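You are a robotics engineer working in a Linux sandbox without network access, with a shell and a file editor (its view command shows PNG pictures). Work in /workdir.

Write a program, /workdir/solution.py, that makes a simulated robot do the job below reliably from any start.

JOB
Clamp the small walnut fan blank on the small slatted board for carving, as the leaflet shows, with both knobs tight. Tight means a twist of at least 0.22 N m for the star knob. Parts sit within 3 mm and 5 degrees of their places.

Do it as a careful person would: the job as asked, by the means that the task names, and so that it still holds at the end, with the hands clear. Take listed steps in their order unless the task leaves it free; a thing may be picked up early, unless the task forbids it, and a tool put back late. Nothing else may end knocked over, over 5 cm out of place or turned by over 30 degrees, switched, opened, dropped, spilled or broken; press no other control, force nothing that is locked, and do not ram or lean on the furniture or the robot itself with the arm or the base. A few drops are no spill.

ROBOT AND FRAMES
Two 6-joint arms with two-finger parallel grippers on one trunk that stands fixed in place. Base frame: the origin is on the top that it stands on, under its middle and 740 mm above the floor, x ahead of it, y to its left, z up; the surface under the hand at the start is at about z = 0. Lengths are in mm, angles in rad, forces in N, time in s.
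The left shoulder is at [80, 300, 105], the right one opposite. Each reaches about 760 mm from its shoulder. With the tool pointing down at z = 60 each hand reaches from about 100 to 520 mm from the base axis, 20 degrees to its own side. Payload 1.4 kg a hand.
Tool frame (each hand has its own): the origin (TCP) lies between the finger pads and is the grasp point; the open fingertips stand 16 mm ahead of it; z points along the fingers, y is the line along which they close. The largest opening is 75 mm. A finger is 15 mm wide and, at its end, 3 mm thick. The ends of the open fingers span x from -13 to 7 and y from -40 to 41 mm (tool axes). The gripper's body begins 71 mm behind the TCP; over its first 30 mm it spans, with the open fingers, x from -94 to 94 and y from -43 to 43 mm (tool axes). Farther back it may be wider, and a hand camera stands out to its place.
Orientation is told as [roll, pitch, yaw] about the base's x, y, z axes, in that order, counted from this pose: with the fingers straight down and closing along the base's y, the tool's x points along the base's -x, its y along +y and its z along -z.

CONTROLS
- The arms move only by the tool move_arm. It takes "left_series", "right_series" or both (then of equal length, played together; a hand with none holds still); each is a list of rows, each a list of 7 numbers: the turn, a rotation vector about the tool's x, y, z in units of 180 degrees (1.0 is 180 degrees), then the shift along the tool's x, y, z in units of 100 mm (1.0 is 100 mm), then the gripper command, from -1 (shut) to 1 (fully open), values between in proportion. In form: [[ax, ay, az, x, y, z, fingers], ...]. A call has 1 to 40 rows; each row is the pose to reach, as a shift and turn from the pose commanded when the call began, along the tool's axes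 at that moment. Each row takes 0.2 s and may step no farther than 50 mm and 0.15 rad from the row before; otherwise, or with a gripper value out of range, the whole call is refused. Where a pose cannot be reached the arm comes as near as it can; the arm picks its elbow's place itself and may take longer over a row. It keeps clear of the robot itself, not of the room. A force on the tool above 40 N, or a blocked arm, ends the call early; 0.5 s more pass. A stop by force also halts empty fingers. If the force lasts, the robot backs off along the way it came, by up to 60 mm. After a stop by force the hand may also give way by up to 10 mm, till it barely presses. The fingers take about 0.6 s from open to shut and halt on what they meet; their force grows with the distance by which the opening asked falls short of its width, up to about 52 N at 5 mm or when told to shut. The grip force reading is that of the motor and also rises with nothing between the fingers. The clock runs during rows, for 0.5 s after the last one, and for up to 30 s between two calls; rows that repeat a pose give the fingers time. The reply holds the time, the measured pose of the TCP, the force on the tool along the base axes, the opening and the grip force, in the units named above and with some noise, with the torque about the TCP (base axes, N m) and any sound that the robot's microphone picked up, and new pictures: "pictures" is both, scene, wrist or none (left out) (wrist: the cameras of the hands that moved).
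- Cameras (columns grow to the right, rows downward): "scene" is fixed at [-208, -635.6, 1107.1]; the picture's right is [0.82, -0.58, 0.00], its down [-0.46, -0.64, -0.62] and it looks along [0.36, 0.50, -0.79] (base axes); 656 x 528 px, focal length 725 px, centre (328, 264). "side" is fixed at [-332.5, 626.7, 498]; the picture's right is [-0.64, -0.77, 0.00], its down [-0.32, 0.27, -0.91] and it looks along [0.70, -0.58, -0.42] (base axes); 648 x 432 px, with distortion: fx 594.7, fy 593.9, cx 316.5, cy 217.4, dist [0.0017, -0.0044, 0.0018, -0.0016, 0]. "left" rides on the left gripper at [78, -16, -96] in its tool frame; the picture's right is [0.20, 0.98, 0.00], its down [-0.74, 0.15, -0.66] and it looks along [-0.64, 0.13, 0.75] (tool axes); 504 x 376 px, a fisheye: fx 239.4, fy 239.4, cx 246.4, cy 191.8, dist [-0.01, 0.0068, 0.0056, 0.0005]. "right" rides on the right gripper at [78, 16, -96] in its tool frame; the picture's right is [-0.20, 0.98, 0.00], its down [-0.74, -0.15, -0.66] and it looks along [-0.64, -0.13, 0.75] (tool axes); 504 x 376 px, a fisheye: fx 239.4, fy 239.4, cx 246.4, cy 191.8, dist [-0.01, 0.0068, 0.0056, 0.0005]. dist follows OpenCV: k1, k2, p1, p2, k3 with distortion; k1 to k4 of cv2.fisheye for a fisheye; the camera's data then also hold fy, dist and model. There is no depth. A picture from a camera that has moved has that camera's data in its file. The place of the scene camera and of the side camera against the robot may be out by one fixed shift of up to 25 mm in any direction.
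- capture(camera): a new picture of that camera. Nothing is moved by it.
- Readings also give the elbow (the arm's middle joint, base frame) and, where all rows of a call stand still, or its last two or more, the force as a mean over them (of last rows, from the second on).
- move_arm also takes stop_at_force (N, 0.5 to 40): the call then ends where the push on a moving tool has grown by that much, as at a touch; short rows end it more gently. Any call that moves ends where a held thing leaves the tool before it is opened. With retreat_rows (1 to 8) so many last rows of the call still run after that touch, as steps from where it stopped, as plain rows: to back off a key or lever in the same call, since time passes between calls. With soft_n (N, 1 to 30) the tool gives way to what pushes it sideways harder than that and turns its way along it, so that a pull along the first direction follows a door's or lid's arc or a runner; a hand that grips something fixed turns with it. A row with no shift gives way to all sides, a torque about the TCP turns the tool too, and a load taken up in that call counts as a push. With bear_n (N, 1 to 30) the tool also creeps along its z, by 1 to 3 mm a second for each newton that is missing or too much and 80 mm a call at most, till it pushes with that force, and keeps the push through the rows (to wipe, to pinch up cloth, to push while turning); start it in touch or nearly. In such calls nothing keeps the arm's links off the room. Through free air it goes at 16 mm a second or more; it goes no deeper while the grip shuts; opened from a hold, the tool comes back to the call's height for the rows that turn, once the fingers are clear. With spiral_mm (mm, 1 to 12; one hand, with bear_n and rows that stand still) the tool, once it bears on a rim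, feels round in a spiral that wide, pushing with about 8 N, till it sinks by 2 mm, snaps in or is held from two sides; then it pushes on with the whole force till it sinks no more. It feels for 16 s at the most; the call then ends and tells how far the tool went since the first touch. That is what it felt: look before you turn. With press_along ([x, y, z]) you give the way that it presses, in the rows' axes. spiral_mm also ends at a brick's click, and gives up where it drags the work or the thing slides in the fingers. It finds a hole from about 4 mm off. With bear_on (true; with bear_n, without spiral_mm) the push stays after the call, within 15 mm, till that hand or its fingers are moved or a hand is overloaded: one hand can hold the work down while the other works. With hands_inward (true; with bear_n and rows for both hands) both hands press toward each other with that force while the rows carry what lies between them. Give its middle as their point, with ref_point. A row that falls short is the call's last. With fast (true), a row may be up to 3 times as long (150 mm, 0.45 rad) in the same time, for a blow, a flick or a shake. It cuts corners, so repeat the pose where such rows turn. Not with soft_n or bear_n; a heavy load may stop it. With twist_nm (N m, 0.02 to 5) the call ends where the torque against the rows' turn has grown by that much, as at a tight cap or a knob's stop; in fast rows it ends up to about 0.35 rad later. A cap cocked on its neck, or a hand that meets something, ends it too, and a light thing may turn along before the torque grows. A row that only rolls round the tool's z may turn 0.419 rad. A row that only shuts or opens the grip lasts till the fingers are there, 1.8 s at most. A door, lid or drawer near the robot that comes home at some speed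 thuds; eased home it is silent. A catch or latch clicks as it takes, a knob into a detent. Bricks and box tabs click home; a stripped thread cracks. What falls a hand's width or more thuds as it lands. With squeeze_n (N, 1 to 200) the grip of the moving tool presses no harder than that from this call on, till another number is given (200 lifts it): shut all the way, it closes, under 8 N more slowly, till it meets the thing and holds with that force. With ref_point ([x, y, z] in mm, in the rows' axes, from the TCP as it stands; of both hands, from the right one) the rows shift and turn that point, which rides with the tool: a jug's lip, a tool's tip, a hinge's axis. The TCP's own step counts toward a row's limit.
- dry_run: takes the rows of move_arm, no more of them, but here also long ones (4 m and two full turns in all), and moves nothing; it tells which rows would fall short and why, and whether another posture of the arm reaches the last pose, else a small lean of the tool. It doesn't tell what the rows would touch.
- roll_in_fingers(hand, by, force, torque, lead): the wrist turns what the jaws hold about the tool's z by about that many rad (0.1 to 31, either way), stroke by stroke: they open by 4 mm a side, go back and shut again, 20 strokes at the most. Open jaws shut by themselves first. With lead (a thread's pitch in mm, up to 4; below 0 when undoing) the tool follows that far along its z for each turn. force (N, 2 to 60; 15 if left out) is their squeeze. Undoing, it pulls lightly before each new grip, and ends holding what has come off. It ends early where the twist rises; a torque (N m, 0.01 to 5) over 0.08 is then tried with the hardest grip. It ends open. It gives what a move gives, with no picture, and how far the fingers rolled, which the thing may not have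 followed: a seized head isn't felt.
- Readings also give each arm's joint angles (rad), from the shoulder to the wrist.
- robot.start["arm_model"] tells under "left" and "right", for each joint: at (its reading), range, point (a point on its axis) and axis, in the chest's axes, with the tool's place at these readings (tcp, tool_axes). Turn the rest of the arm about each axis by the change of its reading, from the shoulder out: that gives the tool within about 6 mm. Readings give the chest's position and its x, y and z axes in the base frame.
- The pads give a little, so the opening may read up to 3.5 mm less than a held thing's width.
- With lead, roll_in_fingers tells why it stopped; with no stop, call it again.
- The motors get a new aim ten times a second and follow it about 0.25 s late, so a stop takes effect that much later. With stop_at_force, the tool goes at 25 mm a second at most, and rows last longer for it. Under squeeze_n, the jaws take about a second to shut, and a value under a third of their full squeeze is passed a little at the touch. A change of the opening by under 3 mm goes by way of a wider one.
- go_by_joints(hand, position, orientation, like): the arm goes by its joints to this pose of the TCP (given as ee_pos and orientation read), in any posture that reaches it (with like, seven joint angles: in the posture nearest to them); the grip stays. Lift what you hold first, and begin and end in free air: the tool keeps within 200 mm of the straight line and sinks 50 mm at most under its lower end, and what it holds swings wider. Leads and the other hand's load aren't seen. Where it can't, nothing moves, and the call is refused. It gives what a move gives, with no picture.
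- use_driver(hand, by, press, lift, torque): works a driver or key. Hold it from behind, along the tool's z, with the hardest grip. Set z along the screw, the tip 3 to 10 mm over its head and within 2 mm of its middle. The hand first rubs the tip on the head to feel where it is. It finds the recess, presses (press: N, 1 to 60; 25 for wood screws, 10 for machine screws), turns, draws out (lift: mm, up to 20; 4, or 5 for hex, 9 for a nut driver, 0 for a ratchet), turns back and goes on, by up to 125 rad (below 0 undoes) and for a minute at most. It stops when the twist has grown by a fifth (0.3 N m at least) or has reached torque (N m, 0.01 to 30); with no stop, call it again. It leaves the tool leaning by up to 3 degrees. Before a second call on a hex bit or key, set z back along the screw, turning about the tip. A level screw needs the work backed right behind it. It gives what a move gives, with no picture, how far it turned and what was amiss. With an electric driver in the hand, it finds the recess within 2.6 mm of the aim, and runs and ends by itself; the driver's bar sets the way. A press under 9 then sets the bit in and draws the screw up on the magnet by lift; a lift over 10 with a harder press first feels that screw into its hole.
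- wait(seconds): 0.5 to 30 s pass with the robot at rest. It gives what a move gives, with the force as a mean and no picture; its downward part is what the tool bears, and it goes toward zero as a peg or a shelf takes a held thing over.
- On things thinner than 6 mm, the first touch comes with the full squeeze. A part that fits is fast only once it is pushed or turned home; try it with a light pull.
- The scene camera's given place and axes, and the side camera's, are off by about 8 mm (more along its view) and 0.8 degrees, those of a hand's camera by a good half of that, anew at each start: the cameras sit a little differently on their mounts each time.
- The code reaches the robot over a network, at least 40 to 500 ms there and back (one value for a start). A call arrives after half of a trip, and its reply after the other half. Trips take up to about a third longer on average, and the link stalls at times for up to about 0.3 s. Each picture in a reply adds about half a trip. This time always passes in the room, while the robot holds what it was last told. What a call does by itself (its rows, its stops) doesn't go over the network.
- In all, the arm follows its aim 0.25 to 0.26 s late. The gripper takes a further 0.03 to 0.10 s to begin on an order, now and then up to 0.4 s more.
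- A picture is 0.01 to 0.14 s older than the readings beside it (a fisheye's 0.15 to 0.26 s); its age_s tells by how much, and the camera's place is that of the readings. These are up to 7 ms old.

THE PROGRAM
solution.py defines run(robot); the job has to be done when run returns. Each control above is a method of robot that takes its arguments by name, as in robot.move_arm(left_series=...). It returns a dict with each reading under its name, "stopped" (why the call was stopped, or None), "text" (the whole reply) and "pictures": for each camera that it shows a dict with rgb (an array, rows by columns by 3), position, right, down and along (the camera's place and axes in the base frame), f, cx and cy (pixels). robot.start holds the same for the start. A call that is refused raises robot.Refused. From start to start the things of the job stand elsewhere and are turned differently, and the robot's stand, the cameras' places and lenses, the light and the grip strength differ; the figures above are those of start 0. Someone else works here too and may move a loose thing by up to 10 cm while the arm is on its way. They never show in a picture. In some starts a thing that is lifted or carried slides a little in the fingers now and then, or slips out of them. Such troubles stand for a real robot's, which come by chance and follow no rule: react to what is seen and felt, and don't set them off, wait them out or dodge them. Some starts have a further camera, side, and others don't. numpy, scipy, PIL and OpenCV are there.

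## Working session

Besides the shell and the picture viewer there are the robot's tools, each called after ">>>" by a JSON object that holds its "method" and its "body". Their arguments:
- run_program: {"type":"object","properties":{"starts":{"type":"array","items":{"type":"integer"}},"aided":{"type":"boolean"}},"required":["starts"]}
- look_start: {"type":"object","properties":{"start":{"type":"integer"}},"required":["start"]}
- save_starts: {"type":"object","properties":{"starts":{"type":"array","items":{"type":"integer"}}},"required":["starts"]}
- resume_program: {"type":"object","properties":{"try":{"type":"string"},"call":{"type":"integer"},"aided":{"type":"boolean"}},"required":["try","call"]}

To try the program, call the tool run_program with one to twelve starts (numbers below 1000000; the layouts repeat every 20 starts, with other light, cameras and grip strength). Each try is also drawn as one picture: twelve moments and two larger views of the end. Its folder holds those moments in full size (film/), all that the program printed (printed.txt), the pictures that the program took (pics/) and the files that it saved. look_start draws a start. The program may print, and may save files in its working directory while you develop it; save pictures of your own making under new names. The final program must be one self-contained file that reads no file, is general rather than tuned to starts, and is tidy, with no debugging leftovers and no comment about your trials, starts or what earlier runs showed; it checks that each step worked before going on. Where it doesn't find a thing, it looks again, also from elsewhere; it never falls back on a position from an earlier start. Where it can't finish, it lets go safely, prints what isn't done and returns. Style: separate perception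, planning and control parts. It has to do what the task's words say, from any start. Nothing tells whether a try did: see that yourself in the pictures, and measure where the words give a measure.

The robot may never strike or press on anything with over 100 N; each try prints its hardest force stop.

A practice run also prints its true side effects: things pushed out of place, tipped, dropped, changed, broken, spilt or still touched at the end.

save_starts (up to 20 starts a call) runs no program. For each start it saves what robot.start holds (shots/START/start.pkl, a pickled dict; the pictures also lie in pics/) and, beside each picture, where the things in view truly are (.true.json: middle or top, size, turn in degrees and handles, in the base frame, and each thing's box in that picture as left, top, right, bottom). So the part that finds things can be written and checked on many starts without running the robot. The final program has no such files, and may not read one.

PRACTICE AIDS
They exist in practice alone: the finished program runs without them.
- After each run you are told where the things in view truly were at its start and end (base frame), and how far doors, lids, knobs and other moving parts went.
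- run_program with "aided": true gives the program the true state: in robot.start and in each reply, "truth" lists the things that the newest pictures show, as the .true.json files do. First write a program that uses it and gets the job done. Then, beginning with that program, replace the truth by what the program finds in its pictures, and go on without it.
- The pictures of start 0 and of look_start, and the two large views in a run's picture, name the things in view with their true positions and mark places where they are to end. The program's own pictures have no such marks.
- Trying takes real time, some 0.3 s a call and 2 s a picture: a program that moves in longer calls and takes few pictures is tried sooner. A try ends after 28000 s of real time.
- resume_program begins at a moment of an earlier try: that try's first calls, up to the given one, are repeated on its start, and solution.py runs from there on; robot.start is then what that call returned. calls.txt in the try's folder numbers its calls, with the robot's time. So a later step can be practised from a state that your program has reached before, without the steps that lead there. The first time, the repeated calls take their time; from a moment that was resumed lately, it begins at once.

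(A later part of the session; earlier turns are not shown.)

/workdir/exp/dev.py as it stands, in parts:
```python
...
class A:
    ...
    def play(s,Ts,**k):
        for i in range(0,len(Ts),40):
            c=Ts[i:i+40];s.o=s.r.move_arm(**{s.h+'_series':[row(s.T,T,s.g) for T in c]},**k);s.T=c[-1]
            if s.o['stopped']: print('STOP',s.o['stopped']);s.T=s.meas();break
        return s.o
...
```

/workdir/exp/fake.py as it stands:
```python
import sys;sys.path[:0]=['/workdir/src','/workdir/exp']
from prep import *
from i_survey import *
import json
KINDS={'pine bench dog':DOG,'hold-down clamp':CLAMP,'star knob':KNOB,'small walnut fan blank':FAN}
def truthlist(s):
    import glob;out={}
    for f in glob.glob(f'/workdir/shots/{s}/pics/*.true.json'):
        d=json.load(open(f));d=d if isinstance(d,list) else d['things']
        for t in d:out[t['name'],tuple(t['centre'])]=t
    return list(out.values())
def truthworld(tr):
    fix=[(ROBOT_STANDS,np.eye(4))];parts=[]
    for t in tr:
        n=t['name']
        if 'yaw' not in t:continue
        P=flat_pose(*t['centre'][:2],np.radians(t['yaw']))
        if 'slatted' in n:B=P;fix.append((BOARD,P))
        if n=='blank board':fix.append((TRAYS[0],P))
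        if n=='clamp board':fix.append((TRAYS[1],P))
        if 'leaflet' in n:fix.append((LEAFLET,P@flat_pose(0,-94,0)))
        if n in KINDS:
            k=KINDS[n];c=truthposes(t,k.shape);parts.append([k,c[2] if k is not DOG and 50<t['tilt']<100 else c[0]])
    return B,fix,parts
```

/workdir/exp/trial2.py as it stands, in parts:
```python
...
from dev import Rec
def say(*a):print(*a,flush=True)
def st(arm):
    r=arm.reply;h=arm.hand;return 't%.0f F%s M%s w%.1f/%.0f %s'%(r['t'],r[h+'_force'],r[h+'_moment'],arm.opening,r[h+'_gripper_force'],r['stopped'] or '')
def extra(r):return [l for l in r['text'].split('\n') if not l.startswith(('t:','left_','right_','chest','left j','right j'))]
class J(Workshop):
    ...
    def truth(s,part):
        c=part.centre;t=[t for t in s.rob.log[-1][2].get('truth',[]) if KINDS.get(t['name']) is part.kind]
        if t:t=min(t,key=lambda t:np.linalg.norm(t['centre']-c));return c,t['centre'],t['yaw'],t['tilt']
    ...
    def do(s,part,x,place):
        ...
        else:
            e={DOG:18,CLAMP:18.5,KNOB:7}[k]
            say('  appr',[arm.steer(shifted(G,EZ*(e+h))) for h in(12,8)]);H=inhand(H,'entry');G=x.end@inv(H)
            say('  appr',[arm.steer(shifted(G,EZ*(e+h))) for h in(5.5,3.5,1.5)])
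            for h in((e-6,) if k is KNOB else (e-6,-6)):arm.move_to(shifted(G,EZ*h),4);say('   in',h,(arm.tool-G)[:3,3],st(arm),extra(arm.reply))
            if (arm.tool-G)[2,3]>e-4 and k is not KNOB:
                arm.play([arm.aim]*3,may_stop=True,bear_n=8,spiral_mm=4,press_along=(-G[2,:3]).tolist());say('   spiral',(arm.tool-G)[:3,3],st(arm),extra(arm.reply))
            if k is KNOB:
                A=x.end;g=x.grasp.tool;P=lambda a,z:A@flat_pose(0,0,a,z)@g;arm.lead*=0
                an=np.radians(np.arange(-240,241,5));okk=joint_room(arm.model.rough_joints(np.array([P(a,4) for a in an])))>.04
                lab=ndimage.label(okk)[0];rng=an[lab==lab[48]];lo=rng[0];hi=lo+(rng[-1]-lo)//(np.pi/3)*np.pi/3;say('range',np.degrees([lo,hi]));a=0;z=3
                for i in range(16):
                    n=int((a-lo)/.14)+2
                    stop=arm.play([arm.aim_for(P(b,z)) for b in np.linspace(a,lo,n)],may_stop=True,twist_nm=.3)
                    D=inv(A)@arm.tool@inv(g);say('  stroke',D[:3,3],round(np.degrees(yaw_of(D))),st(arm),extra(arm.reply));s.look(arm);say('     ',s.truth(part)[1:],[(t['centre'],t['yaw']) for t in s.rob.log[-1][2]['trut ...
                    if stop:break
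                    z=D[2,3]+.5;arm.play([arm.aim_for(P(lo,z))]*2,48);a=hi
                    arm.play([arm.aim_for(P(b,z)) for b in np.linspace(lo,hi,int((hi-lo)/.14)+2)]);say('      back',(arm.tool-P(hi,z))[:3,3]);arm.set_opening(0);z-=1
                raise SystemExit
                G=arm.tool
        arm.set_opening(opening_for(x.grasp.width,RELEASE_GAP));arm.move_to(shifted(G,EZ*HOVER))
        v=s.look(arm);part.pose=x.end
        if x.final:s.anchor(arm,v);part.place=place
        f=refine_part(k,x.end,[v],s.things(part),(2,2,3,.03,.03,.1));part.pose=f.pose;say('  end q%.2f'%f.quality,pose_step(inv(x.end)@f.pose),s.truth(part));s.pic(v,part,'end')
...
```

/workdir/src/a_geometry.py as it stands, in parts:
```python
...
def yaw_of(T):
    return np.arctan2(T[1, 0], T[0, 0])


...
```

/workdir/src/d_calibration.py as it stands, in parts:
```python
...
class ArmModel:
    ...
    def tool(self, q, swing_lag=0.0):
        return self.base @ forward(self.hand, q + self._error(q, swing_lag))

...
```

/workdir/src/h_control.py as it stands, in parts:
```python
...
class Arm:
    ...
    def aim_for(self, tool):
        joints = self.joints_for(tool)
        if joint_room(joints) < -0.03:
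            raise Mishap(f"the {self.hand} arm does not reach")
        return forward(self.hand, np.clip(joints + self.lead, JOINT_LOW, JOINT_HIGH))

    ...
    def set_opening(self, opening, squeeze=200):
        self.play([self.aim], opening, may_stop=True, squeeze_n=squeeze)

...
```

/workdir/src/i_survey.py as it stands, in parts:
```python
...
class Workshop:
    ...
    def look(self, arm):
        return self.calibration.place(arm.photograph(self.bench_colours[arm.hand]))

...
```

>>> {"method": "resume_program", "body": {"try": "007_start17", "call": 218, "aided": true}}

```text
start 17: the program ran to its end; ended at 374 s after 2 calls; force stops 0; side effects: star knob is still touched; picture: runs/008_start17/film.png
truly, at the start (base frame, mm): small slatted board middle [350.0, 30.0, 34.0], turned -90.0 degrees; small walnut fan blank middle [398.0, 320.0, 20.0], turned -90.0 degrees; pine bench dog middle [206.0, 211.0, 19.0], turned -89.0 degrees; pine bench dog middle [220.0, 105.0, 19.0], turned 96.0 degrees; pine bench dog middle [208.0, 425.0, 19.0], turned -50.0 degrees; hold-down clamp middle [206.0, -323.0, 8.0], turned 36.0 degrees; hold-down clamp middle [291.0, -289.0, 26.0], turned 85.0 degrees; star knob middle [352.0, -165.0, 22.0], turned 98.0 degrees; star knob middle [299.0, -171.0, 22.0], turned 10.0 degrees; blank board middle [360.0, 320.0, 14.0], turned -90.0 degrees; clamp board middle [340.0, -255.0, 16.0], turned -90.0 degrees; green t-shirt middle [408.0, -460.0, 44.0], its own corners (two of the hem, then the upper outer ends) [[400.0, -366.0, 3.0], [427.0, -470.0, 2.0], [279.0, -379.0, 12.0], [467.0, -391.0, 1.0]], the middle of its top edge [376.0, -570.0, 4.0], 12% lying open; blue duster middle [284.0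, 524.0, 15.0], its own corners [[260.0, 517.0, 6.0], [215.0, 492.0, 1.0], [394.0, 495.0, 1.0], [390.0, 620.0, 1.0]], 35% lying open; yellow duster middle [601.0, 471.0, 17.0], its own corners [[516.0, 501.0, 1.0], [499.0, 463.0, 1.0], [676.0, 467.0, 1.0], [649.0, 538.0, 3.0]], 29% lying open; clamping leaflet middle [588.0, 9.0, 133.0], turned -91.0 degrees; folded green t-shirt middle [474.0, -384.0, -271.0], turned -89.0 degrees
truly, at the end (base frame, mm): small slatted board middle [350.0, 30.0, 34.0], turned -90.0 degrees; small walnut fan blank middle [347.0, 31.0, 38.0], turned -90.0 degrees; pine bench dog middle [409.0, 31.0, 28.0], turned 166.0 degrees; pine bench dog middle [385.0, 100.0, 28.0], turned 17.0 degrees; pine bench dog middle [385.0, -40.0, 28.0], turned 75.0 degrees; hold-down clamp middle [328.0, -78.0, 44.0], turned 90.0 degrees; hold-down clamp middle [327.0, 139.0, 44.0], turned -90.0 degrees; star knob middle [352.0, -165.0, 22.0], turned 98.0 degrees; star knob middle [327.0, 143.0, 81.0], turned 27.0 degrees; blank board middle [360.0, 320.0, 14.0], turned -90.0 degrees; green t-shirt middle [408.0, -460.0, 44.0], its own corners (two of the hem, then the upper outer ends) [[400.0, -366.0, 3.0], [427.0, -470.0, 2.0], [279.0, -379.0, 12.0], [467.0, -391.0, 1.0]], the middle of its top edge [376.0, -570.0, 4.0], 12% lying open; clamping leaflet middle [588.0, 9.0, 133.0], turned -91.0 degrees; clamp board middle [340.0, -255.0, 16.0], turned -90.0 degrees; blue duster middle [284.0, 524.0, 15.0], its own corners [[260.0, 517.0, 6.0], [215.0, 492.0, 1.0], [394.0, 495.0, 1.0], [390.0, 620.0, 1.0]], 35% lying open; yellow duster middle [601.0, 471.0, 17.0], its own corners [[516.0, 501.0, 1.0], [499.0, 463.0, 1.0], [676.0, 467.0, 1.0], [649.0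, 538.0, 3.0]], 29% lying open
.08] (array([327.1 , -76.02,  73.36]), [327.0, -77.0, 72.0], 90.0, 1)
  appr [array([-0.13, -0.02,  0.09]), array([-0.4 ,  0.82, -0.44]), array([-0.79,  0.33, -1.23])]
   in 12.5 [-1.03 -0.31 12.75] t274 F[-0.5, 0.1, 0.4] M[0.02, 0.05, -0.03] w21.3/51  []
   in -6 [-0.06 -0.33 -0.56] t276 F[1.1, 1.2, 3.1] M[-0.1, 0.09, 0.02] w21.3/51  []
   trim [-0.71  0.28 -0.15] 46
  end q0.62 [-0.31 -0.13  0.36  0.01  0.01  0.01] (array([327.23, -77.01,  45.18]), [328.0, -77.0, 44.0], 90.0, 0)
star knob right False 5.5311255002021795 [-1.56  0.   28.36] [ 0.17  0.   -0.98]
  hover q0.86 (array([ 298.89, -170.53,   21.52]), [299.0, -171.0, 22.0], 10.0, 0)
  down [array([1.07, 1.39, 3.03]), array([-0.31,  0.3 , -0.6 ]), array([-1.16, -0.94, -0.29])]
  at q0.78 [-0.81 -0.5   0.15 -0.   -0.01 -0.02]
  shut t300 F[0.5, 0.6, 0.6] M[-0.03, 0.03, 0.02] w31.2/51 
  inhand q0.59 [-0.96 -0.23 -0.34  0.16  0.78  0.02] (array([112.14,  69.98,  53.43]), [112.0, 68.0, 54.0], 90.0, 1)
  set [array([1.25, 0.44, 3.07]), array([0.18, 0.22, 0.55]), array([-0.  , -0.18, -0.41])]
  end q0.75 [-0.37  0.06 -0.63  0.01  0.01  0.  ] (array([110.01,  69.7 ,  13.47]), [111.0, 67.0, 13.0], 90.0, 0)
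star knob left True 0.5079767209291458 [ 0.   0.  23.5] [ 0.  0. -1.]
  hover q0.76 (array([109.16,  68.34,  12.91]), [111.0, 67.0, 13.0], 90.0, 0)
  down [array([ 1.82, -0.17,  1.62]), array([-0.21, -1.33,  0.6 ]), array([-0.65,  0.41, -0.04])]
  at q0.79 [-1.66  0.93  0.12  0.    0.   -0.01]
  shut t332 F[0.4, -1.2, 0.8] M[0.04, -0.01, 0.03] w31.2/51 
   trim [ 0.23 -0.24 -0.24] 58
  inhand q0.85 [-0.47 -0.02 -0.93  0.08 -0.65 -0.  ] (array([326.21, 142.46, 111.05]), [326.0, 141.0, 111.0], 30.0, 1)
  appr [array([-0.31, -1.54,  1.42]), array([-0.26,  0.08,  1.13])]
   trim [0.69 0.24 0.05] 47
  inhand q0.80 [ 0.22  0.15 -0.05 -0.07 -0.49 -0.04] (array([327.68, 145.19,  90.89]), [328.0, 144.0, 90.0], 30.0, 0)
  appr [array([ 0.69,  1.18, -0.29]), array([0.04, 1.26, 0.1 ]), array([ 0.53,  0.76, -0.44])]
   in 1 [0.08 0.37 6.88] t343 F[1.5, -1.6, 5.9] M[-0.07, -0.02, -0.03] w31.2/51  []
range [-60. 180.]
  stroke [-4.19  0.47  6.12] -2 t374 F[0.4, 1.7, 0.0] M[0.1, 0.8, -0.08] w31.2/51 stopped in row 3 (left hand): the torque grew by the amount asked; the commanded pose is now the measured one ['stopped in row 3 (left hand): the torque grew by the amount asked; the commanded pose is now the measured one']
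      ([327.0, 143.0, 81.0], 27.0, 0) [([328.0, -78.0, 44.0], 90.0), ([327.0, 139.0, 44.0], -90.0)]
```

```bash
cd /workdir && python3 - <<'E'
s=open('/workdir/exp/trial2.py').read()
i=s.index("                for i in range(16):");j=s.index("                raise SystemExit")
s=s[:i]+'''                g=inv(H);OUT.append(1)
                for i in range(3):
                    for b0 in np.arange(a,lo+.01,-np.radians(20 if i==0 else 60)):
                        b1=b0-np.radians(20 if i==0 else 60)
                        arm.play([arm.aim_for(P(b,z)) for b in np.linspace(b0,b1,10)[1:]])
                        D=inv(A)@arm.tool@inv(g);s.look(arm);say(round(np.degrees(b1)),D[:3,3].round(1),round(np.degrees(yaw_of(D)),1),st(arm),s.truth(part)[1][2],s.truth(part)[2:])
                    z=D[2,3]+.5;arm.play([arm.aim_for(P(lo,z))]*2,48);a=hi;g=x.grasp.tool;arm.lead*=0
                    arm.play([arm.aim_for(P(b,z)) for b in np.linspace(lo,hi,int((hi-lo)/.14)+2)]);say('back',(arm.tool-P(hi,z))[:3,3]);arm.set_opening(0);z-=1
'''+s[j:]
s=s.replace("@g;arm.lead*=0","@g").replace("def say(*a):print(*a,flush=True)","OUT=[]\ndef say(*a):\n    if OUT:print(*a,flush=True)")
open('/workdir/exp/trial2.py','w').write(s)
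E
```

```text
(no output)
```

>>> {"method": "resume_program", "body": {"try": "007_start17", "call": 218, "aided": true}}

```text
start 17: the program ran to its end; ended at 430 s after 31 calls; force stops 0; side effects: star knob is still touched; picture: runs/009_start17/film.png
truly, at the start (base frame, mm): small slatted board middle [350.0, 30.0, 34.0], turned -90.0 degrees; small walnut fan blank middle [398.0, 320.0, 20.0], turned -90.0 degrees; pine bench dog middle [206.0, 211.0, 19.0], turned -89.0 degrees; pine bench dog middle [220.0, 105.0, 19.0], turned 96.0 degrees; pine bench dog middle [208.0, 425.0, 19.0], turned -50.0 degrees; hold-down clamp middle [206.0, -323.0, 8.0], turned 36.0 degrees; hold-down clamp middle [291.0, -289.0, 26.0], turned 85.0 degrees; star knob middle [352.0, -165.0, 22.0], turned 98.0 degrees; star knob middle [299.0, -171.0, 22.0], turned 10.0 degrees; blank board middle [360.0, 320.0, 14.0], turned -90.0 degrees; clamp board middle [340.0, -255.0, 16.0], turned -90.0 degrees; green t-shirt middle [408.0, -460.0, 44.0], its own corners (two of the hem, then the upper outer ends) [[400.0, -366.0, 3.0], [427.0, -470.0, 2.0], [279.0, -379.0, 12.0], [467.0, -391.0, 1.0]], the middle of its top edge [376.0, -570.0, 4.0], 12% lying open; blue duster middle [284.0, 524.0, 15.0], its own corners [[260.0, 517.0, 6.0], [215.0, 492.0, 1.0], [394.0, 495.0, 1.0], [390.0, 620.0, 1.0]], 35% lying open; yellow duster middle [601.0, 471.0, 17.0], its own corners [[516.0, 501.0, 1.0], [499.0, 463.0, 1.0], [676.0, 467.0, 1.0], [649.0, 538.0, 3.0]], 29% lying open; clamping leaflet middle [588.0, 9.0, 133.0], turned -91.0 degrees; folded green t-shirt middle [474.0, -384.0, -271.0], turned -89.0 degrees
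truly, at the end (base frame, mm): small slatted board middle [350.0, 30.0, 34.0], turned -90.0 degrees; small walnut fan blank middle [347.0, 31.0, 38.0], turned -90.0 degrees; pine bench dog middle [409.0, 31.0, 28.0], turned 166.0 degrees; pine bench dog middle [385.0, 100.0, 28.0], turned 17.0 degrees; pine bench dog middle [385.0, -40.0, 28.0], turned 75.0 degrees; hold-down clamp middle [328.0, -77.0, 44.0], turned 90.0 degrees; hold-down clamp middle [327.0, 139.0, 44.0], turned -90.0 degrees; star knob middle [352.0, -165.0, 22.0], turned 98.0 degrees; star knob middle [327.0, 143.0, 79.0], turned -149.0 degrees; blank board middle [360.0, 320.0, 14.0], turned -90.0 degrees; green t-shirt middle [408.0, -460.0, 44.0], its own corners (two of the hem, then the upper outer ends) [[400.0, -366.0, 3.0], [427.0, -470.0, 2.0], [279.0, -379.0, 12.0], [467.0, -391.0, 1.0]], the middle of its top edge [376.0, -570.0, 4.0], 12% lying open; clamping leaflet middle [588.0, 9.0, 133.0], turned -91.0 degrees; clamp board middle [340.0, -255.0, 16.0], turned -90.0 degrees; blue duster middle [284.0, 524.0, 15.0], its own corners [[260.0, 517.0, 6.0], [215.0, 492.0, 1.0], [394.0, 495.0, 1.0], [390.0, 620.0, 1.0]], 35% lying open; yellow duster middle [601.0, 471.0, 17.0], its own corners [[516.0, 501.0, 1.0], [499.0, 463.0, 1.0], [676.0, 467.0, 1.0], [649.0, 538.0, 3.0]], 29% lying open
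-20 [-0.5  0.5  6.7] -18.6 t375 F[-0.8, 0.1, 3.0] M[-0.31, -0.58, 0.05] w31.2/51  81.0 (11.0, 0)
-40 [-0.6  0.7  6.6] -38.5 t378 F[-1.5, 0.6, 3.1] M[-0.48, -0.8, 0.01] w31.2/51  81.0 (-9.0, 0)
-60 [0.  0.5 6. ] -59.3 t380 F[-2.3, 0.2, 3.0] M[-0.39, -0.62, 0.04] w31.2/51  81.0 (-30.0, 0)
back [ 1.03  0.23 -0.77]
120 [-1.6  1.9  5.7] 121.7 t392 F[-0.4, -0.8, 0.8] M[0.48, 0.5, 0.09] w31.2/51  80.0 (-89.0, 0)
60 [-0.2  1.8  5.4] 61.0 t394 F[-6.1, 1.2, -0.4] M[0.26, -0.23, 0.1] w31.2/51  80.0 (-149.0, 0)
0 [0.6 1.2 5.3] 1.1 t397 F[1.1, -3.0, 1.0] M[0.16, -0.59, 0.06] w31.2/51  80.0 (151.0, 0)
-60 [-0.7 -0.6  4.7] -58.8 t400 F[0.8, -0.3, -0.5] M[-0.32, -0.43, 0.08] w31.2/50  80.0 (91.0, 0)
back [ 0.37 -1.24 -0.4 ]
120 [-0.9  0.5  4.4] 121.2 t412 F[-4.2, 1.5, 1.1] M[0.08, -0.08, 0.07] w31.2/51  80.0 (31.0, 0)
60 [-0.6  0.9  4.5] 60.7 t415 F[0.3, -0.1, 0.0] M[0.06, -0.3, 0.04] w31.2/51  79.0 (-29.0, 0)
0 [-1.   0.9  4.2] 1.3 t417 F[-0.5, -2.0, 1.4] M[0.01, -0.62, 0.09] w31.2/51  79.0 (-89.0, 0)
-60 [-1.2  0.3  3.8] -59.0 t420 F[-0.6, -0.9, 1.6] M[-0.56, -0.57, 0.1] w31.2/51  79.0 (-149.0, 0)
back [-0.61 -1.12 -0.27]
```

```bash
cd /workdir && ls && wc -l src/*.py exp/*.py && ls runs
```

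```text
__pycache__
exp
lst.py
mont.py
pics
runs
shots
solution.py
src
start0
t1.py
t2.py
t3.py
t4.py
t5.py
v
   135 src/a_geometry.py
   316 src/b_models.py
   232 src/c_vision.py
   186 src/d_calibration.py
   290 src/e_finding.py
    68 src/f_routes.py
   153 src/g_grasps.py
   113 src/h_control.py
   108 src/i_survey.py
    21 exp/base.py
    76 exp/bfit.py
    37 exp/cal.py
    19 exp/cal2.py
    24 exp/cam0.py
    58 exp/dev.py
    29 exp/e1.py
    24 exp/fake.py
    12 exp/poses.py
    27 exp/prep.py
    75 exp/trial1.py
    87 exp/trial2.py
    16 exp/truecam.py
    31 exp/vis.py
  2137 total
002_start2
003_start0
004_start0
004_start12
004_start13
004_start18
004_start5
004_start8
005_start0
005_start14
006_start0
006_start14
007_start17
007_start9
008_start17
009_start17
```

```bash
cd /workdir && cat src/a_geometry.py src/b_models.py
```

```text
import itertools
from dataclasses import dataclass
from functools import cache, cached_property

import cv2
import numpy as np
from scipy import ndimage
from scipy.spatial import ConvexHull
from scipy.spatial.transform import Rotation

# =============================================================================
# Geometry: rigid poses and the arms' kinematics (mm, rad)
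# =============================================================================

HANDS = ("left", "right")
SIDE = {"left": 1.0, "right": -1.0}
EX, EY, EZ = np.eye(3)
TOOL_DOWN = np.diag([-1.0, 1.0, -1.0])


def unit(v):
    v = np.asarray(v, float)
    return v / np.maximum(np.linalg.norm(v, axis=-1, keepdims=True), 1e-12)


def wrap(angle, period=2 * np.pi):
    return (angle + period / 2) % period - period / 2


def rot(vector):
    return cv2.Rodrigues(np.asarray(vector, float))[0]


def rotvec(R):
    return Rotation.from_matrix(R[:3, :3]).as_rotvec()


def frame(R=None, p=(0, 0, 0)):
    T = np.eye(4)
    if R is not None:
        T[:3, :3] = R
    T[:3, 3] = p
    return T


def inv(T):
    return frame(T[:3, :3].T, -T[:3, :3].T @ T[:3, 3])


def apply(T, points):
    return np.asarray(points, float) @ T[:3, :3].T + T[:3, 3]


def flat_pose(x, y, yaw, z=0.0):
    return frame(rot(EZ * yaw), (x, y, z))


def yaw_of(T):
    return np.arctan2(T[1, 0], T[0, 0])


def shifted(T, shift):
    return frame(T[:3, :3], T[:3, 3] + shift)


def angle_between(a, b):
    return np.arccos(np.clip(unit(a) @ unit(b), -1, 1))


def step_pose(step):
    """The pose for a small step: three shifts, then a rotation vector."""
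    return frame(rot(step[3:6]), step[:3])


def pose_step(T):
    return np.r_[T[:3, 3], rotvec(T)]


def carry_step(T):
    """The matrix that carries a small step from the frame T into its parent."""
    R = T[:3, :3]
    return np.block([[R, np.cross(T[:3, 3], R.T).T], [np.zeros((3, 3)), R]])


def tool_pose(position, angles):
    return frame(Rotation.from_euler("xyz", angles).as_matrix() @ TOOL_DOWN, position)


def tool_angles(T):
    return Rotation.from_matrix(T[:3, :3] @ TOOL_DOWN).as_euler("xyz")


ARM_BASE = {hand: np.array([60.0, 300.0 * SIDE[hand], 105.0]) for hand in HANDS}
SHOULDER_OUT, UPPER_ARM, FOREARM, FOREARM_BEND = 20.0, 264.0, 252.24, 0.24017
WRIST_LINK, TOOL_OFFSET = 74.0, np.array([44.0, 0.0, 166.2])
JOINT_LOW = np.array([-2.58, -1.535, 0.035, -1.535, -1.535, -2.059])
JOINT_HIGH = np.array([2.58, 2.059, 3.054, 1.535, 1.535, 2.059])


def link_frames(hand, q):
    """The frames after each of the six joints, then the tool's."""
    steps = (frame(rot(EZ * q[0]), ARM_BASE[hand]),
             frame(rot(EY * q[1]), EX * SHOULDER_OUT),
             frame(rot(EY * q[2]), EZ * UPPER_ARM),
             frame(rot(EY * q[3]), rot(-EY * FOREARM_BEND) @ EZ * FOREARM),
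             frame(rot(EX * q[4]), EZ * WRIST_LINK),
             frame(rot(EZ * q[5])),
             frame(None, TOOL_OFFSET))
    frames = [steps[0]]
    for step in steps[1:]:
        frames.append(frames[-1] @ step)
    return frames


def forward(hand, q):
    return link_frames(hand, q)[-1]


def inverse(hand, T):
    """Elbow-up joint angles for one tool pose or many; NaN where the arm is too short."""
    R = T[..., :3, :3]
    x, y, z = np.moveaxis(T[..., :3, 3] - R @ TOOL_OFFSET - ARM_BASE[hand], -1, 0)
    swing = np.arctan2(y, x)
    cos, sin = np.cos(swing)[..., None], np.sin(swing)[..., None]
    ahead, across = cos * R[..., 0, :] + sin * R[..., 1, :], cos * R[..., 1, :] - sin * R[..., 0, :]
    pitch = np.arctan2(ahead[..., 2], R[..., 2, 2]) % (2 * np.pi)
    lean = -np.arcsin(np.clip(across[..., 2], -1, 1))
    roll = np.arctan2(across[..., 0], across[..., 1])
    out = np.hypot(x, y) - SHOULDER_OUT - WRIST_LINK * np.sin(pitch)
    up = z - WRIST_LINK * np.cos(pitch)
    cosine = (out ** 2 + up ** 2 - UPPER_ARM ** 2 - FOREARM ** 2) / (2 * UPPER_ARM * FOREARM)
    bend = np.arccos(np.where(np.abs(cosine) < 1, cosine, np.nan))
    shoulder = np.arctan2(out, up) - np.arctan2(FOREARM * np.sin(bend), UPPER_ARM + FOREARM * cosine)
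    elbow = bend + FOREARM_BEND
    return np.stack([swing, shoulder, elbow, pitch - shoulder - elbow, lean, roll], -1)
from a_geometry import *

# =============================================================================
# Models: the colours and shapes of the things and of the gripper
# =============================================================================

# Bounds of log(R/G), log(B/G) and log brightness, all against the bench top.
MATERIALS = {
    "wood": ((-0.085, 0.12), (-0.17, 0.10), (-1.2, 0.9)),
    "board": ((-0.20, -0.04), (0.13, 0.32), (-2.5, -0.15)),
    "brass": ((-0.10, 0.06), (-0.45, -0.12), (-0.9, 0.9)),
    "walnut": ((-0.02, 0.16), (0.085, 0.25), (-1.9, 0.0)),
    "purple": ((-0.11, 0.25), (0.36, 1.10), (-2.3, 0.3)),
    "amber": ((0.03, 0.40), (-1.80, -0.40), (-1.4, 0.9)),
    "felt": ((-0.33, -0.19), (0.23, 0.38), (-1.2, 0.4)),
    "paper": ((-0.19, -0.08), (0.15, 0.30), (-0.2, 0.9)),
    "green cloth": ((-0.55, -0.25), (0.02, 0.22), (-2.2, 0.1)),
    "blue cloth": ((-0.80, -0.35), (0.39, 0.80), (-1.8, 0.5)),
    "yellow cloth": ((-0.10, 0.10), (-1.50, -0.25), (-1.4, 0.9)),
}
MATERIAL_NAMES = list(MATERIALS)
MATERIAL_BOUNDS = np.array(list(MATERIALS.values()), np.float32)
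SMOOTH, CREASE, PAINTED, GROOVE = range(4)


class Solid:
    """A convex body."""

    def __init__(self, vertices):
        vertices = np.asarray(vertices, float).reshape(-1, 3)
        hull = ConvexHull(vertices)
        self.vertices = vertices[hull.vertices]
        self.planes = np.unique(hull.equations.round(4), axis=0)
        self.centre = (self.vertices.min(0) + self.vertices.max(0)) / 2
        self.radius = np.linalg.norm(self.vertices - self.centre, axis=1).max()

    def distance(self, points):
        """Signed distance; it errs on the short side off edges and corners."""
        return (points @ self.planes[:, :3].T + self.planes[:, 3]).max(-1)

    def skin(self, spacing):
        """Points spread over the surface."""
        mix = np.array([(i, j, 24 - i - j) for i in range(25) for j in range(25 - i)]) / 24
        points = (mix @ self.vertices[ConvexHull(self.vertices).simplices]).reshape(-1, 3)
        points = points[np.argsort(-np.linalg.norm(points - self.centre, axis=1))]
        return points[np.unique(points // spacing, axis=0, return_index=True)[1]]

    def hides(self, eye, points, margin):
        """Which sight lines pass through the body when it is grown by margin."""
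        a = self.planes[:, :3] @ eye + self.planes[:, 3] - margin
        b = points @ self.planes[:, :3].T + self.planes[:, 3] - margin
        crossing = a / np.where(np.abs(a - b) < 1e-9, 1e-9, a - b)
        enter = np.where(a > 0, np.where(b < 0, crossing, 2.0), 0.0).max(1)
        leave = np.where((a <= 0) & (b > 0), crossing, 1.0).min(1)
        return enter < leave


def circle(radius, count=24, centre=(0, 0)):
    angles = np.arange(count) * 2 * np.pi / count
    return np.c_[np.cos(angles), np.sin(angles)] * np.reshape(radius, (-1, 1)) + centre


def rectangle(x0, x1, y0, y1):
    return np.array([[x0, y0], [x1, y0], [x1, y1], [x0, y1]], float)


def at_height(outline, z):
    return np.c_[outline, np.full(len(outline), float(z))]


def prism(outline, z0, z1):
    return np.array([at_height(outline, z0), at_height(outline, z1)])


def box(x0, x1, y0, y1, z0, z1):
    return prism(rectangle(x0, x1, y0, y1), z0, z1)


def turned(profile, count=24):
    return np.array([at_height(circle(radius, count), z) for radius, z in profile])


class Shape:
    """A rigid thing: convex solids, and sample points on the edges that a camera may see.

    A row of edges holds the point, the tangent, the normals of the two faces that meet
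    there, the outward (or darker) direction, the kind of edge and the material.
    """

    def __init__(self):
        self.solids = []
        self.edges = np.zeros((0, 17))

    def _add_edge(self, a, b, normals, outward, kind, material, spacing):
        count = max(1, round(np.linalg.norm(b - a) / spacing))
        points = a + (b - a) * ((np.arange(count)[:, None] + 0.5) / count)
        rest = np.r_[unit(b - a), *normals, unit(outward), kind, MATERIAL_NAMES.index(material)]
        self.edges = np.vstack([self.edges, np.c_[points, np.tile(rest, (count, 1))]])

    def add_body(self, rings, material, spacing, pieces=None):
        """A body through anticlockwise rings, lowest first; pieces if it is not convex."""
        ahead = np.roll(rings, -1, axis=1)
        walls = unit(np.cross(ahead[1:] - rings[:-1], rings[1:] - ahead[:-1]))
        cap = np.broadcast_to(unit(np.cross(rings[0], ahead[0]).sum(0)), rings[:1].shape)
        faces = np.concatenate([-cap, walls, cap])
        for k, i in np.ndindex(rings.shape[:2]):
            meetings = [(ahead[k, i], faces[k, i], faces[k + 1, i])]
            if k + 1 < len(rings):
                meetings.append((rings[k + 1, i], walls[k, i - 1], walls[k, i]))
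            for end, one, other in meetings:
                kind = CREASE if one @ other < 0.5 else SMOOTH
                self._add_edge(rings[k, i], end, (one, other), one + other, kind, material, spacing)
        return self.add_solids(*(pieces or [rings]))

    def add_solids(self, *pieces):
        self.solids += [Solid(piece) for piece in pieces]
        return self

    def add_border(self, path, normal, spacing, kind=PAINTED):
        """A line on a face that is darker on its right-hand side."""
        for a, b in zip(path[:-1], path[1:]):
            self._add_edge(a, b, (normal, normal), np.cross(b - a, normal), kind, "wood", spacing)
        return self

    def add_disc(self, centre, radius, up=1, dark=True):
        """The rim of a dark or light disc on a face that looks up or down."""
        ring = at_height(circle(radius * 1.01, 20, centre[:2]), centre[2])
        return self.add_border(np.vstack([ring, ring[:1]])[::-up if dark else up], EZ * up, 10)

    @cached_property
    def vertices(self):
        return np.vstack([solid.vertices for solid in self.solids])

    @cached_property
    def centre(self):
        return (self.vertices.min(0) + self.vertices.max(0)) / 2

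    @cached_property
    def radius(self):
        return np.linalg.norm(self.vertices - self.centre, axis=1).max()

    def distance(self, points):
        return np.min([solid.distance(points) for solid in self.solids], axis=0)

    def hides(self, eye, points, margin):
        return np.any([solid.hides(eye, points, margin) for solid in self.solids], axis=0)

    def edges_seen_from(self, eye):
        """The edge rows in sight, and which of them lie on an outline."""
        sight = unit(eye - self.edges[:, :3])
        one, other = (sight * self.edges[:, 6:9]).sum(1), (sight * self.edges[:, 9:12]).sum(1)
        outline = one * other < 0
        inner = (np.minimum(one, other) > 0.2) & (self.edges[:, 15] != SMOOTH)
        index = np.flatnonzero(outline | inner)
        index = index[~self.hides(eye, self.edges[index, :3] + 0.3 * self.edges[index, 12:15]
                                  + 0.3 * sight[index], -0.05)]
        return self.edges[index], outline[index]


# The board's frame: x along the fence, y from the fence toward the bushes, z from the bench.
BOARD_TOP, FENCE_TOP, STUD_TOP = 28.0, 39.5, 68.5
FENCE_FACE = -55.2
FAN_CENTRE = np.array([0.0, -54.5])
BUSHES = [FAN_CENTRE + 112.9 * np.array([np.sin(a), np.cos(a)]) for a in np.radians([0, -38, 38])]
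STUDS = [np.array([-113.2, -23.1]), np.array([113.2, -23.1])]


def board_shape():
    shape = Shape().add_body(box(-160, 160, -88.4, 88.4, 0, BOARD_TOP - 0.5), "board", 10)
    shape.edges = shape.edges[shape.edges[:, 2] > BOARD_TOP - 1]
    shape.edges[:, 15] = SMOOTH
    shape.add_body(box(-105.1, 105.1, FENCE_FACE - 21.8, FENCE_FACE, BOARD_TOP - 0.7, FENCE_TOP), "wood", 5)
    for bush in BUSHES:
        shape.add_disc([*bush, BOARD_TOP + 0.2], 12.6, dark=False).add_disc([*bush, BOARD_TOP + 0.2], 7.0)
    for middle in np.arange(-77, 78, 14):
        groove = at_height(rectangle(-148, 148, middle - 3.3, middle + 3.3), BOARD_TOP - 0.8)
        shape.add_border(groove[[1, 0]], EZ, 25, GROOVE).add_border(groove[[3, 2]], EZ, 25, GROOVE)
    return shape.add_solids(*[prism(circle(4.5, 8, stud), BOARD_TOP, STUD_TOP) for stud in STUDS])


DOG_PEG, DOG_LENGTH = 18.0, 37.7


def dog_shape():
    """Its frame lies at the peg's end, with z toward the head."""
    shape = Shape().add_body(turned([(5.4, 0), (6.75, 2), (6.75, DOG_PEG + 1)]), "wood", 2.5)
    return shape.add_body(turned([(11.8, DOG_PEG + 0.3), (11.8, DOG_LENGTH)]), "wood", 2.5)


CLAMP_HEIGHT, CLAMP_BAR = 33.7, 11.4


def clamp_shape():
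    """Its frame lies under the hole at the level of the heel's sole, with x toward the toe."""
    back, front, toe, half, under = -35.7, -20.3, 45.7, 10.75, CLAMP_HEIGHT - CLAMP_BAR
    side = [(back, 0), (front, 0), (front, under), (toe, under), (toe, CLAMP_HEIGHT), (back, CLAMP_HEIGHT)]
    rings = np.array([[(x, y, z) for x, z in side] for y in (half, -half)], float)
    pieces = [box(back, toe, -half, half, under, CLAMP_HEIGHT), box(back, front, -half, half, 0, under + 1)]
    shape = Shape().add_body(rings, "purple", 4, pieces)
    return shape.add_disc([0, 0, CLAMP_HEIGHT], 4.3).add_disc([0, 0, under], 4.3, up=-1)


KNOB_HUB, KNOB_HEIGHT = 12.8, 26.2


def knob_shape():
    """Its frame lies in the mouth of the thread, with z toward the star and x through a lobe."""
    star, bevel = 16.45 + 1.83 * np.cos(np.arange(48) * np.pi / 4), 1.15
    rings = turned([(star - bevel, KNOB_HUB), (star, KNOB_HUB + bevel),
                    (star, KNOB_HEIGHT - bevel), (star - bevel, KNOB_HEIGHT)], 48)
    spokes = [rings[:, (np.arange(48) - k + 2) % 24 <= 4] for k in (0, 8, 16)]
    shape = Shape().add_body(rings, "amber", 3, spokes + [rings[:, 4::8]])
    return shape.add_body(turned([(9.1, 0), (9.1, KNOB_HUB + 1)]), "amber", 2.5).add_disc([0, 0, 0], 4, up=-1)


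FAN_INNER, FAN_OUTER, FAN_HEIGHT = 44.0, 100.0, 21.7


def fan_shape():
    """Its frame lies on the underside at the centre of the arcs, with y toward their middle."""
    inner, outer, top, angles = FAN_INNER, FAN_OUTER, FAN_HEIGHT, np.linspace(0, np.pi, 49)
    arc = np.c_[np.cos(angles), np.sin(angles)]
    pieces = [prism(np.vstack([arc[k:k + 9:2] * outer, arc[[k, k + 8]] * (inner + 1.6)]), 0, top)
              for k in range(0, 48, 8)]
    return Shape().add_body(prism(np.vstack([arc * outer, arc[::-2] * inner]), 0, top), "walnut", 5, pieces)


TRAY_TOP = 9.0


def tray_shape(half_x, half_y, *blocks):
    shape = Shape().add_body(box(3 - half_x, half_x - 3, 3 - half_y, half_y - 3, TRAY_TOP - 0.1, TRAY_TOP), "felt", 10)
    for block in blocks:
        shape.add_body(block, "wood", 6)
    return shape.add_solids(box(-half_x, half_x, -half_y, half_y, 0, TRAY_TOP - 1))


def leaflet_shape():
    """Its frame lies in the middle of its front foot, with y toward its back."""
    side = [(0, 0), (193, 0), (135, 265)]
    return Shape().add_body(np.array([[(x, y, z) for y, z in side] for x in (-210, 210)], float), "paper", 10)


FULL_OPENING = 75.0


def finger_pieces(side, opening):
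    """A finger in the tool's frame: the tapering blade and the broad root."""
    sections = [(-4, 3, 16.5), (-20, 7, 0), (-40, 16, -20), (-60, 23, -33), (-93, 27, -42), (-93, 28, -60)]
    rings = np.array([at_height(rectangle(back, 7, 0, thick), z) for back, thick, z in sections])
    rings[..., 1] = side * (rings[..., 1] + opening / 2)
    return [rings[:2], rings[1:4], rings[3:]]


def finger_outline():
    """The edges of the open fingers that the hand's camera sees against the room."""
    front = np.c_[np.full(7, 6.5), [3.0, 4.0, 5.5, 6.7, 9.3, 13.65, 17.75], [14, 8, 0, -8, -16, -26, -36]]
    tip = np.array([[5, 0.7, 17.35], [5, 1.5, 17.35]])
    back = np.c_[[-27, -20.8, -13.5, -6], np.zeros(4), [-14, -4, 6, 14]]
    shape = Shape().add_solids(palm_pieces()[1])
    for side, (path, spacing) in itertools.product((1, -1), ((front, 1.5), (tip, 0.25), (back, 1.5))):
        shape.add_border(((path + EY * FULL_OPENING / 2) * [1, side, 1])[::side], unit([1, 0, -1]), spacing)
    return shape


def palm_pieces():
    return [box(-95, 9, -44, 44, -82, -56), prism(circle(30, 8, (-44, 0)), -195, -80)]


CAMERA_MOUNT = {"left": frame(rot([-0.59962, -0.48808, 1.30386]), (78.3, -16.1, -96.0)),
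                "right": frame(rot([-0.51495, -0.63255, 1.69009]), (78.3, 16.1, -96.0))}
BOARD = board_shape()
LEAFLET = leaflet_shape()
TRAYS = (tray_shape(110, 100, box(-85, 85, -88, -54, TRAY_TOP, 28)),
         tray_shape(95, 70, box(-6, 20, 22, 48, TRAY_TOP, 31), box(-6, 20, -48, -22, TRAY_TOP, 31)))


@dataclass(eq=False)
class Kind:
    """One kind of loose part.

    folds counts the turns about its z that look alike, downs are the directions in its frame
    on which it can rest, and places are its poses on the board when the job is done. In each
    pair of settlings, the part set down the first way tips a little and rests the second way.
    """
    name: str
    shape: Shape
    material: str
    folds: int
    downs: tuple
    places: list
    settlings: tuple = ()

    @cached_property
    def spins(self):
        return np.array([flat_pose(0, 0, k * 2 * np.pi / self.folds) for k in range(self.folds)])

    def resting(self, down):
        """The pose in which it lies that way down on the level z = 0, with its middle over the origin."""
        R = Rotation.align_vectors([-EZ], [down])[0].as_matrix()
        return frame(R, -np.r_[(R @ self.shape.centre)[:2], (self.shape.vertices @ R[2]).min()])

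    def headings(self, down, count):
        """The resting pose at count headings, less those that look alike."""
        distinct = count if any(down[:2]) else max(count // self.folds, 1)
        return [flat_pose(0, 0, k * 2 * np.pi / count) @ self.resting(down) for k in range(distinct)]


DOG = Kind("bench dog", dog_shape(), "wood", 24, ((0, 0, -1), (0, 0, 1), (1, 0, 0)),
           [flat_pose(*bush, 0, BOARD_TOP - DOG_PEG) for bush in BUSHES], (((1, 0, 0.42), (1, 0, 0)),))
FAN = Kind("fan blank", fan_shape(), "walnut", 1, ((0, 0, -1),), [flat_pose(*FAN_CENTRE, 0, BOARD_TOP)])
CLAMP = Kind("clamp", clamp_shape(), "purple", 1, ((0.32, 0, -0.95), (0, 1, 0), (0, -1, 0), (0, 0, 1), (-1, 0, 0)),
             [flat_pose(*stud, yaw, BOARD_TOP) for stud, yaw in zip(STUDS, (0, np.pi))])
KNOB = Kind("star knob", knob_shape(), "amber", 6, ((0, 0, -1), (0, 0, 1), (0, 0.88, -0.47), (0, 1, 0)),
            [flat_pose(*stud, 0, BOARD_TOP + CLAMP_HEIGHT) for stud in STUDS],
            (((0, 0.3, -1), (0, 0, -1)), ((0, 1, 0.18), (0, 1, 0))))
```

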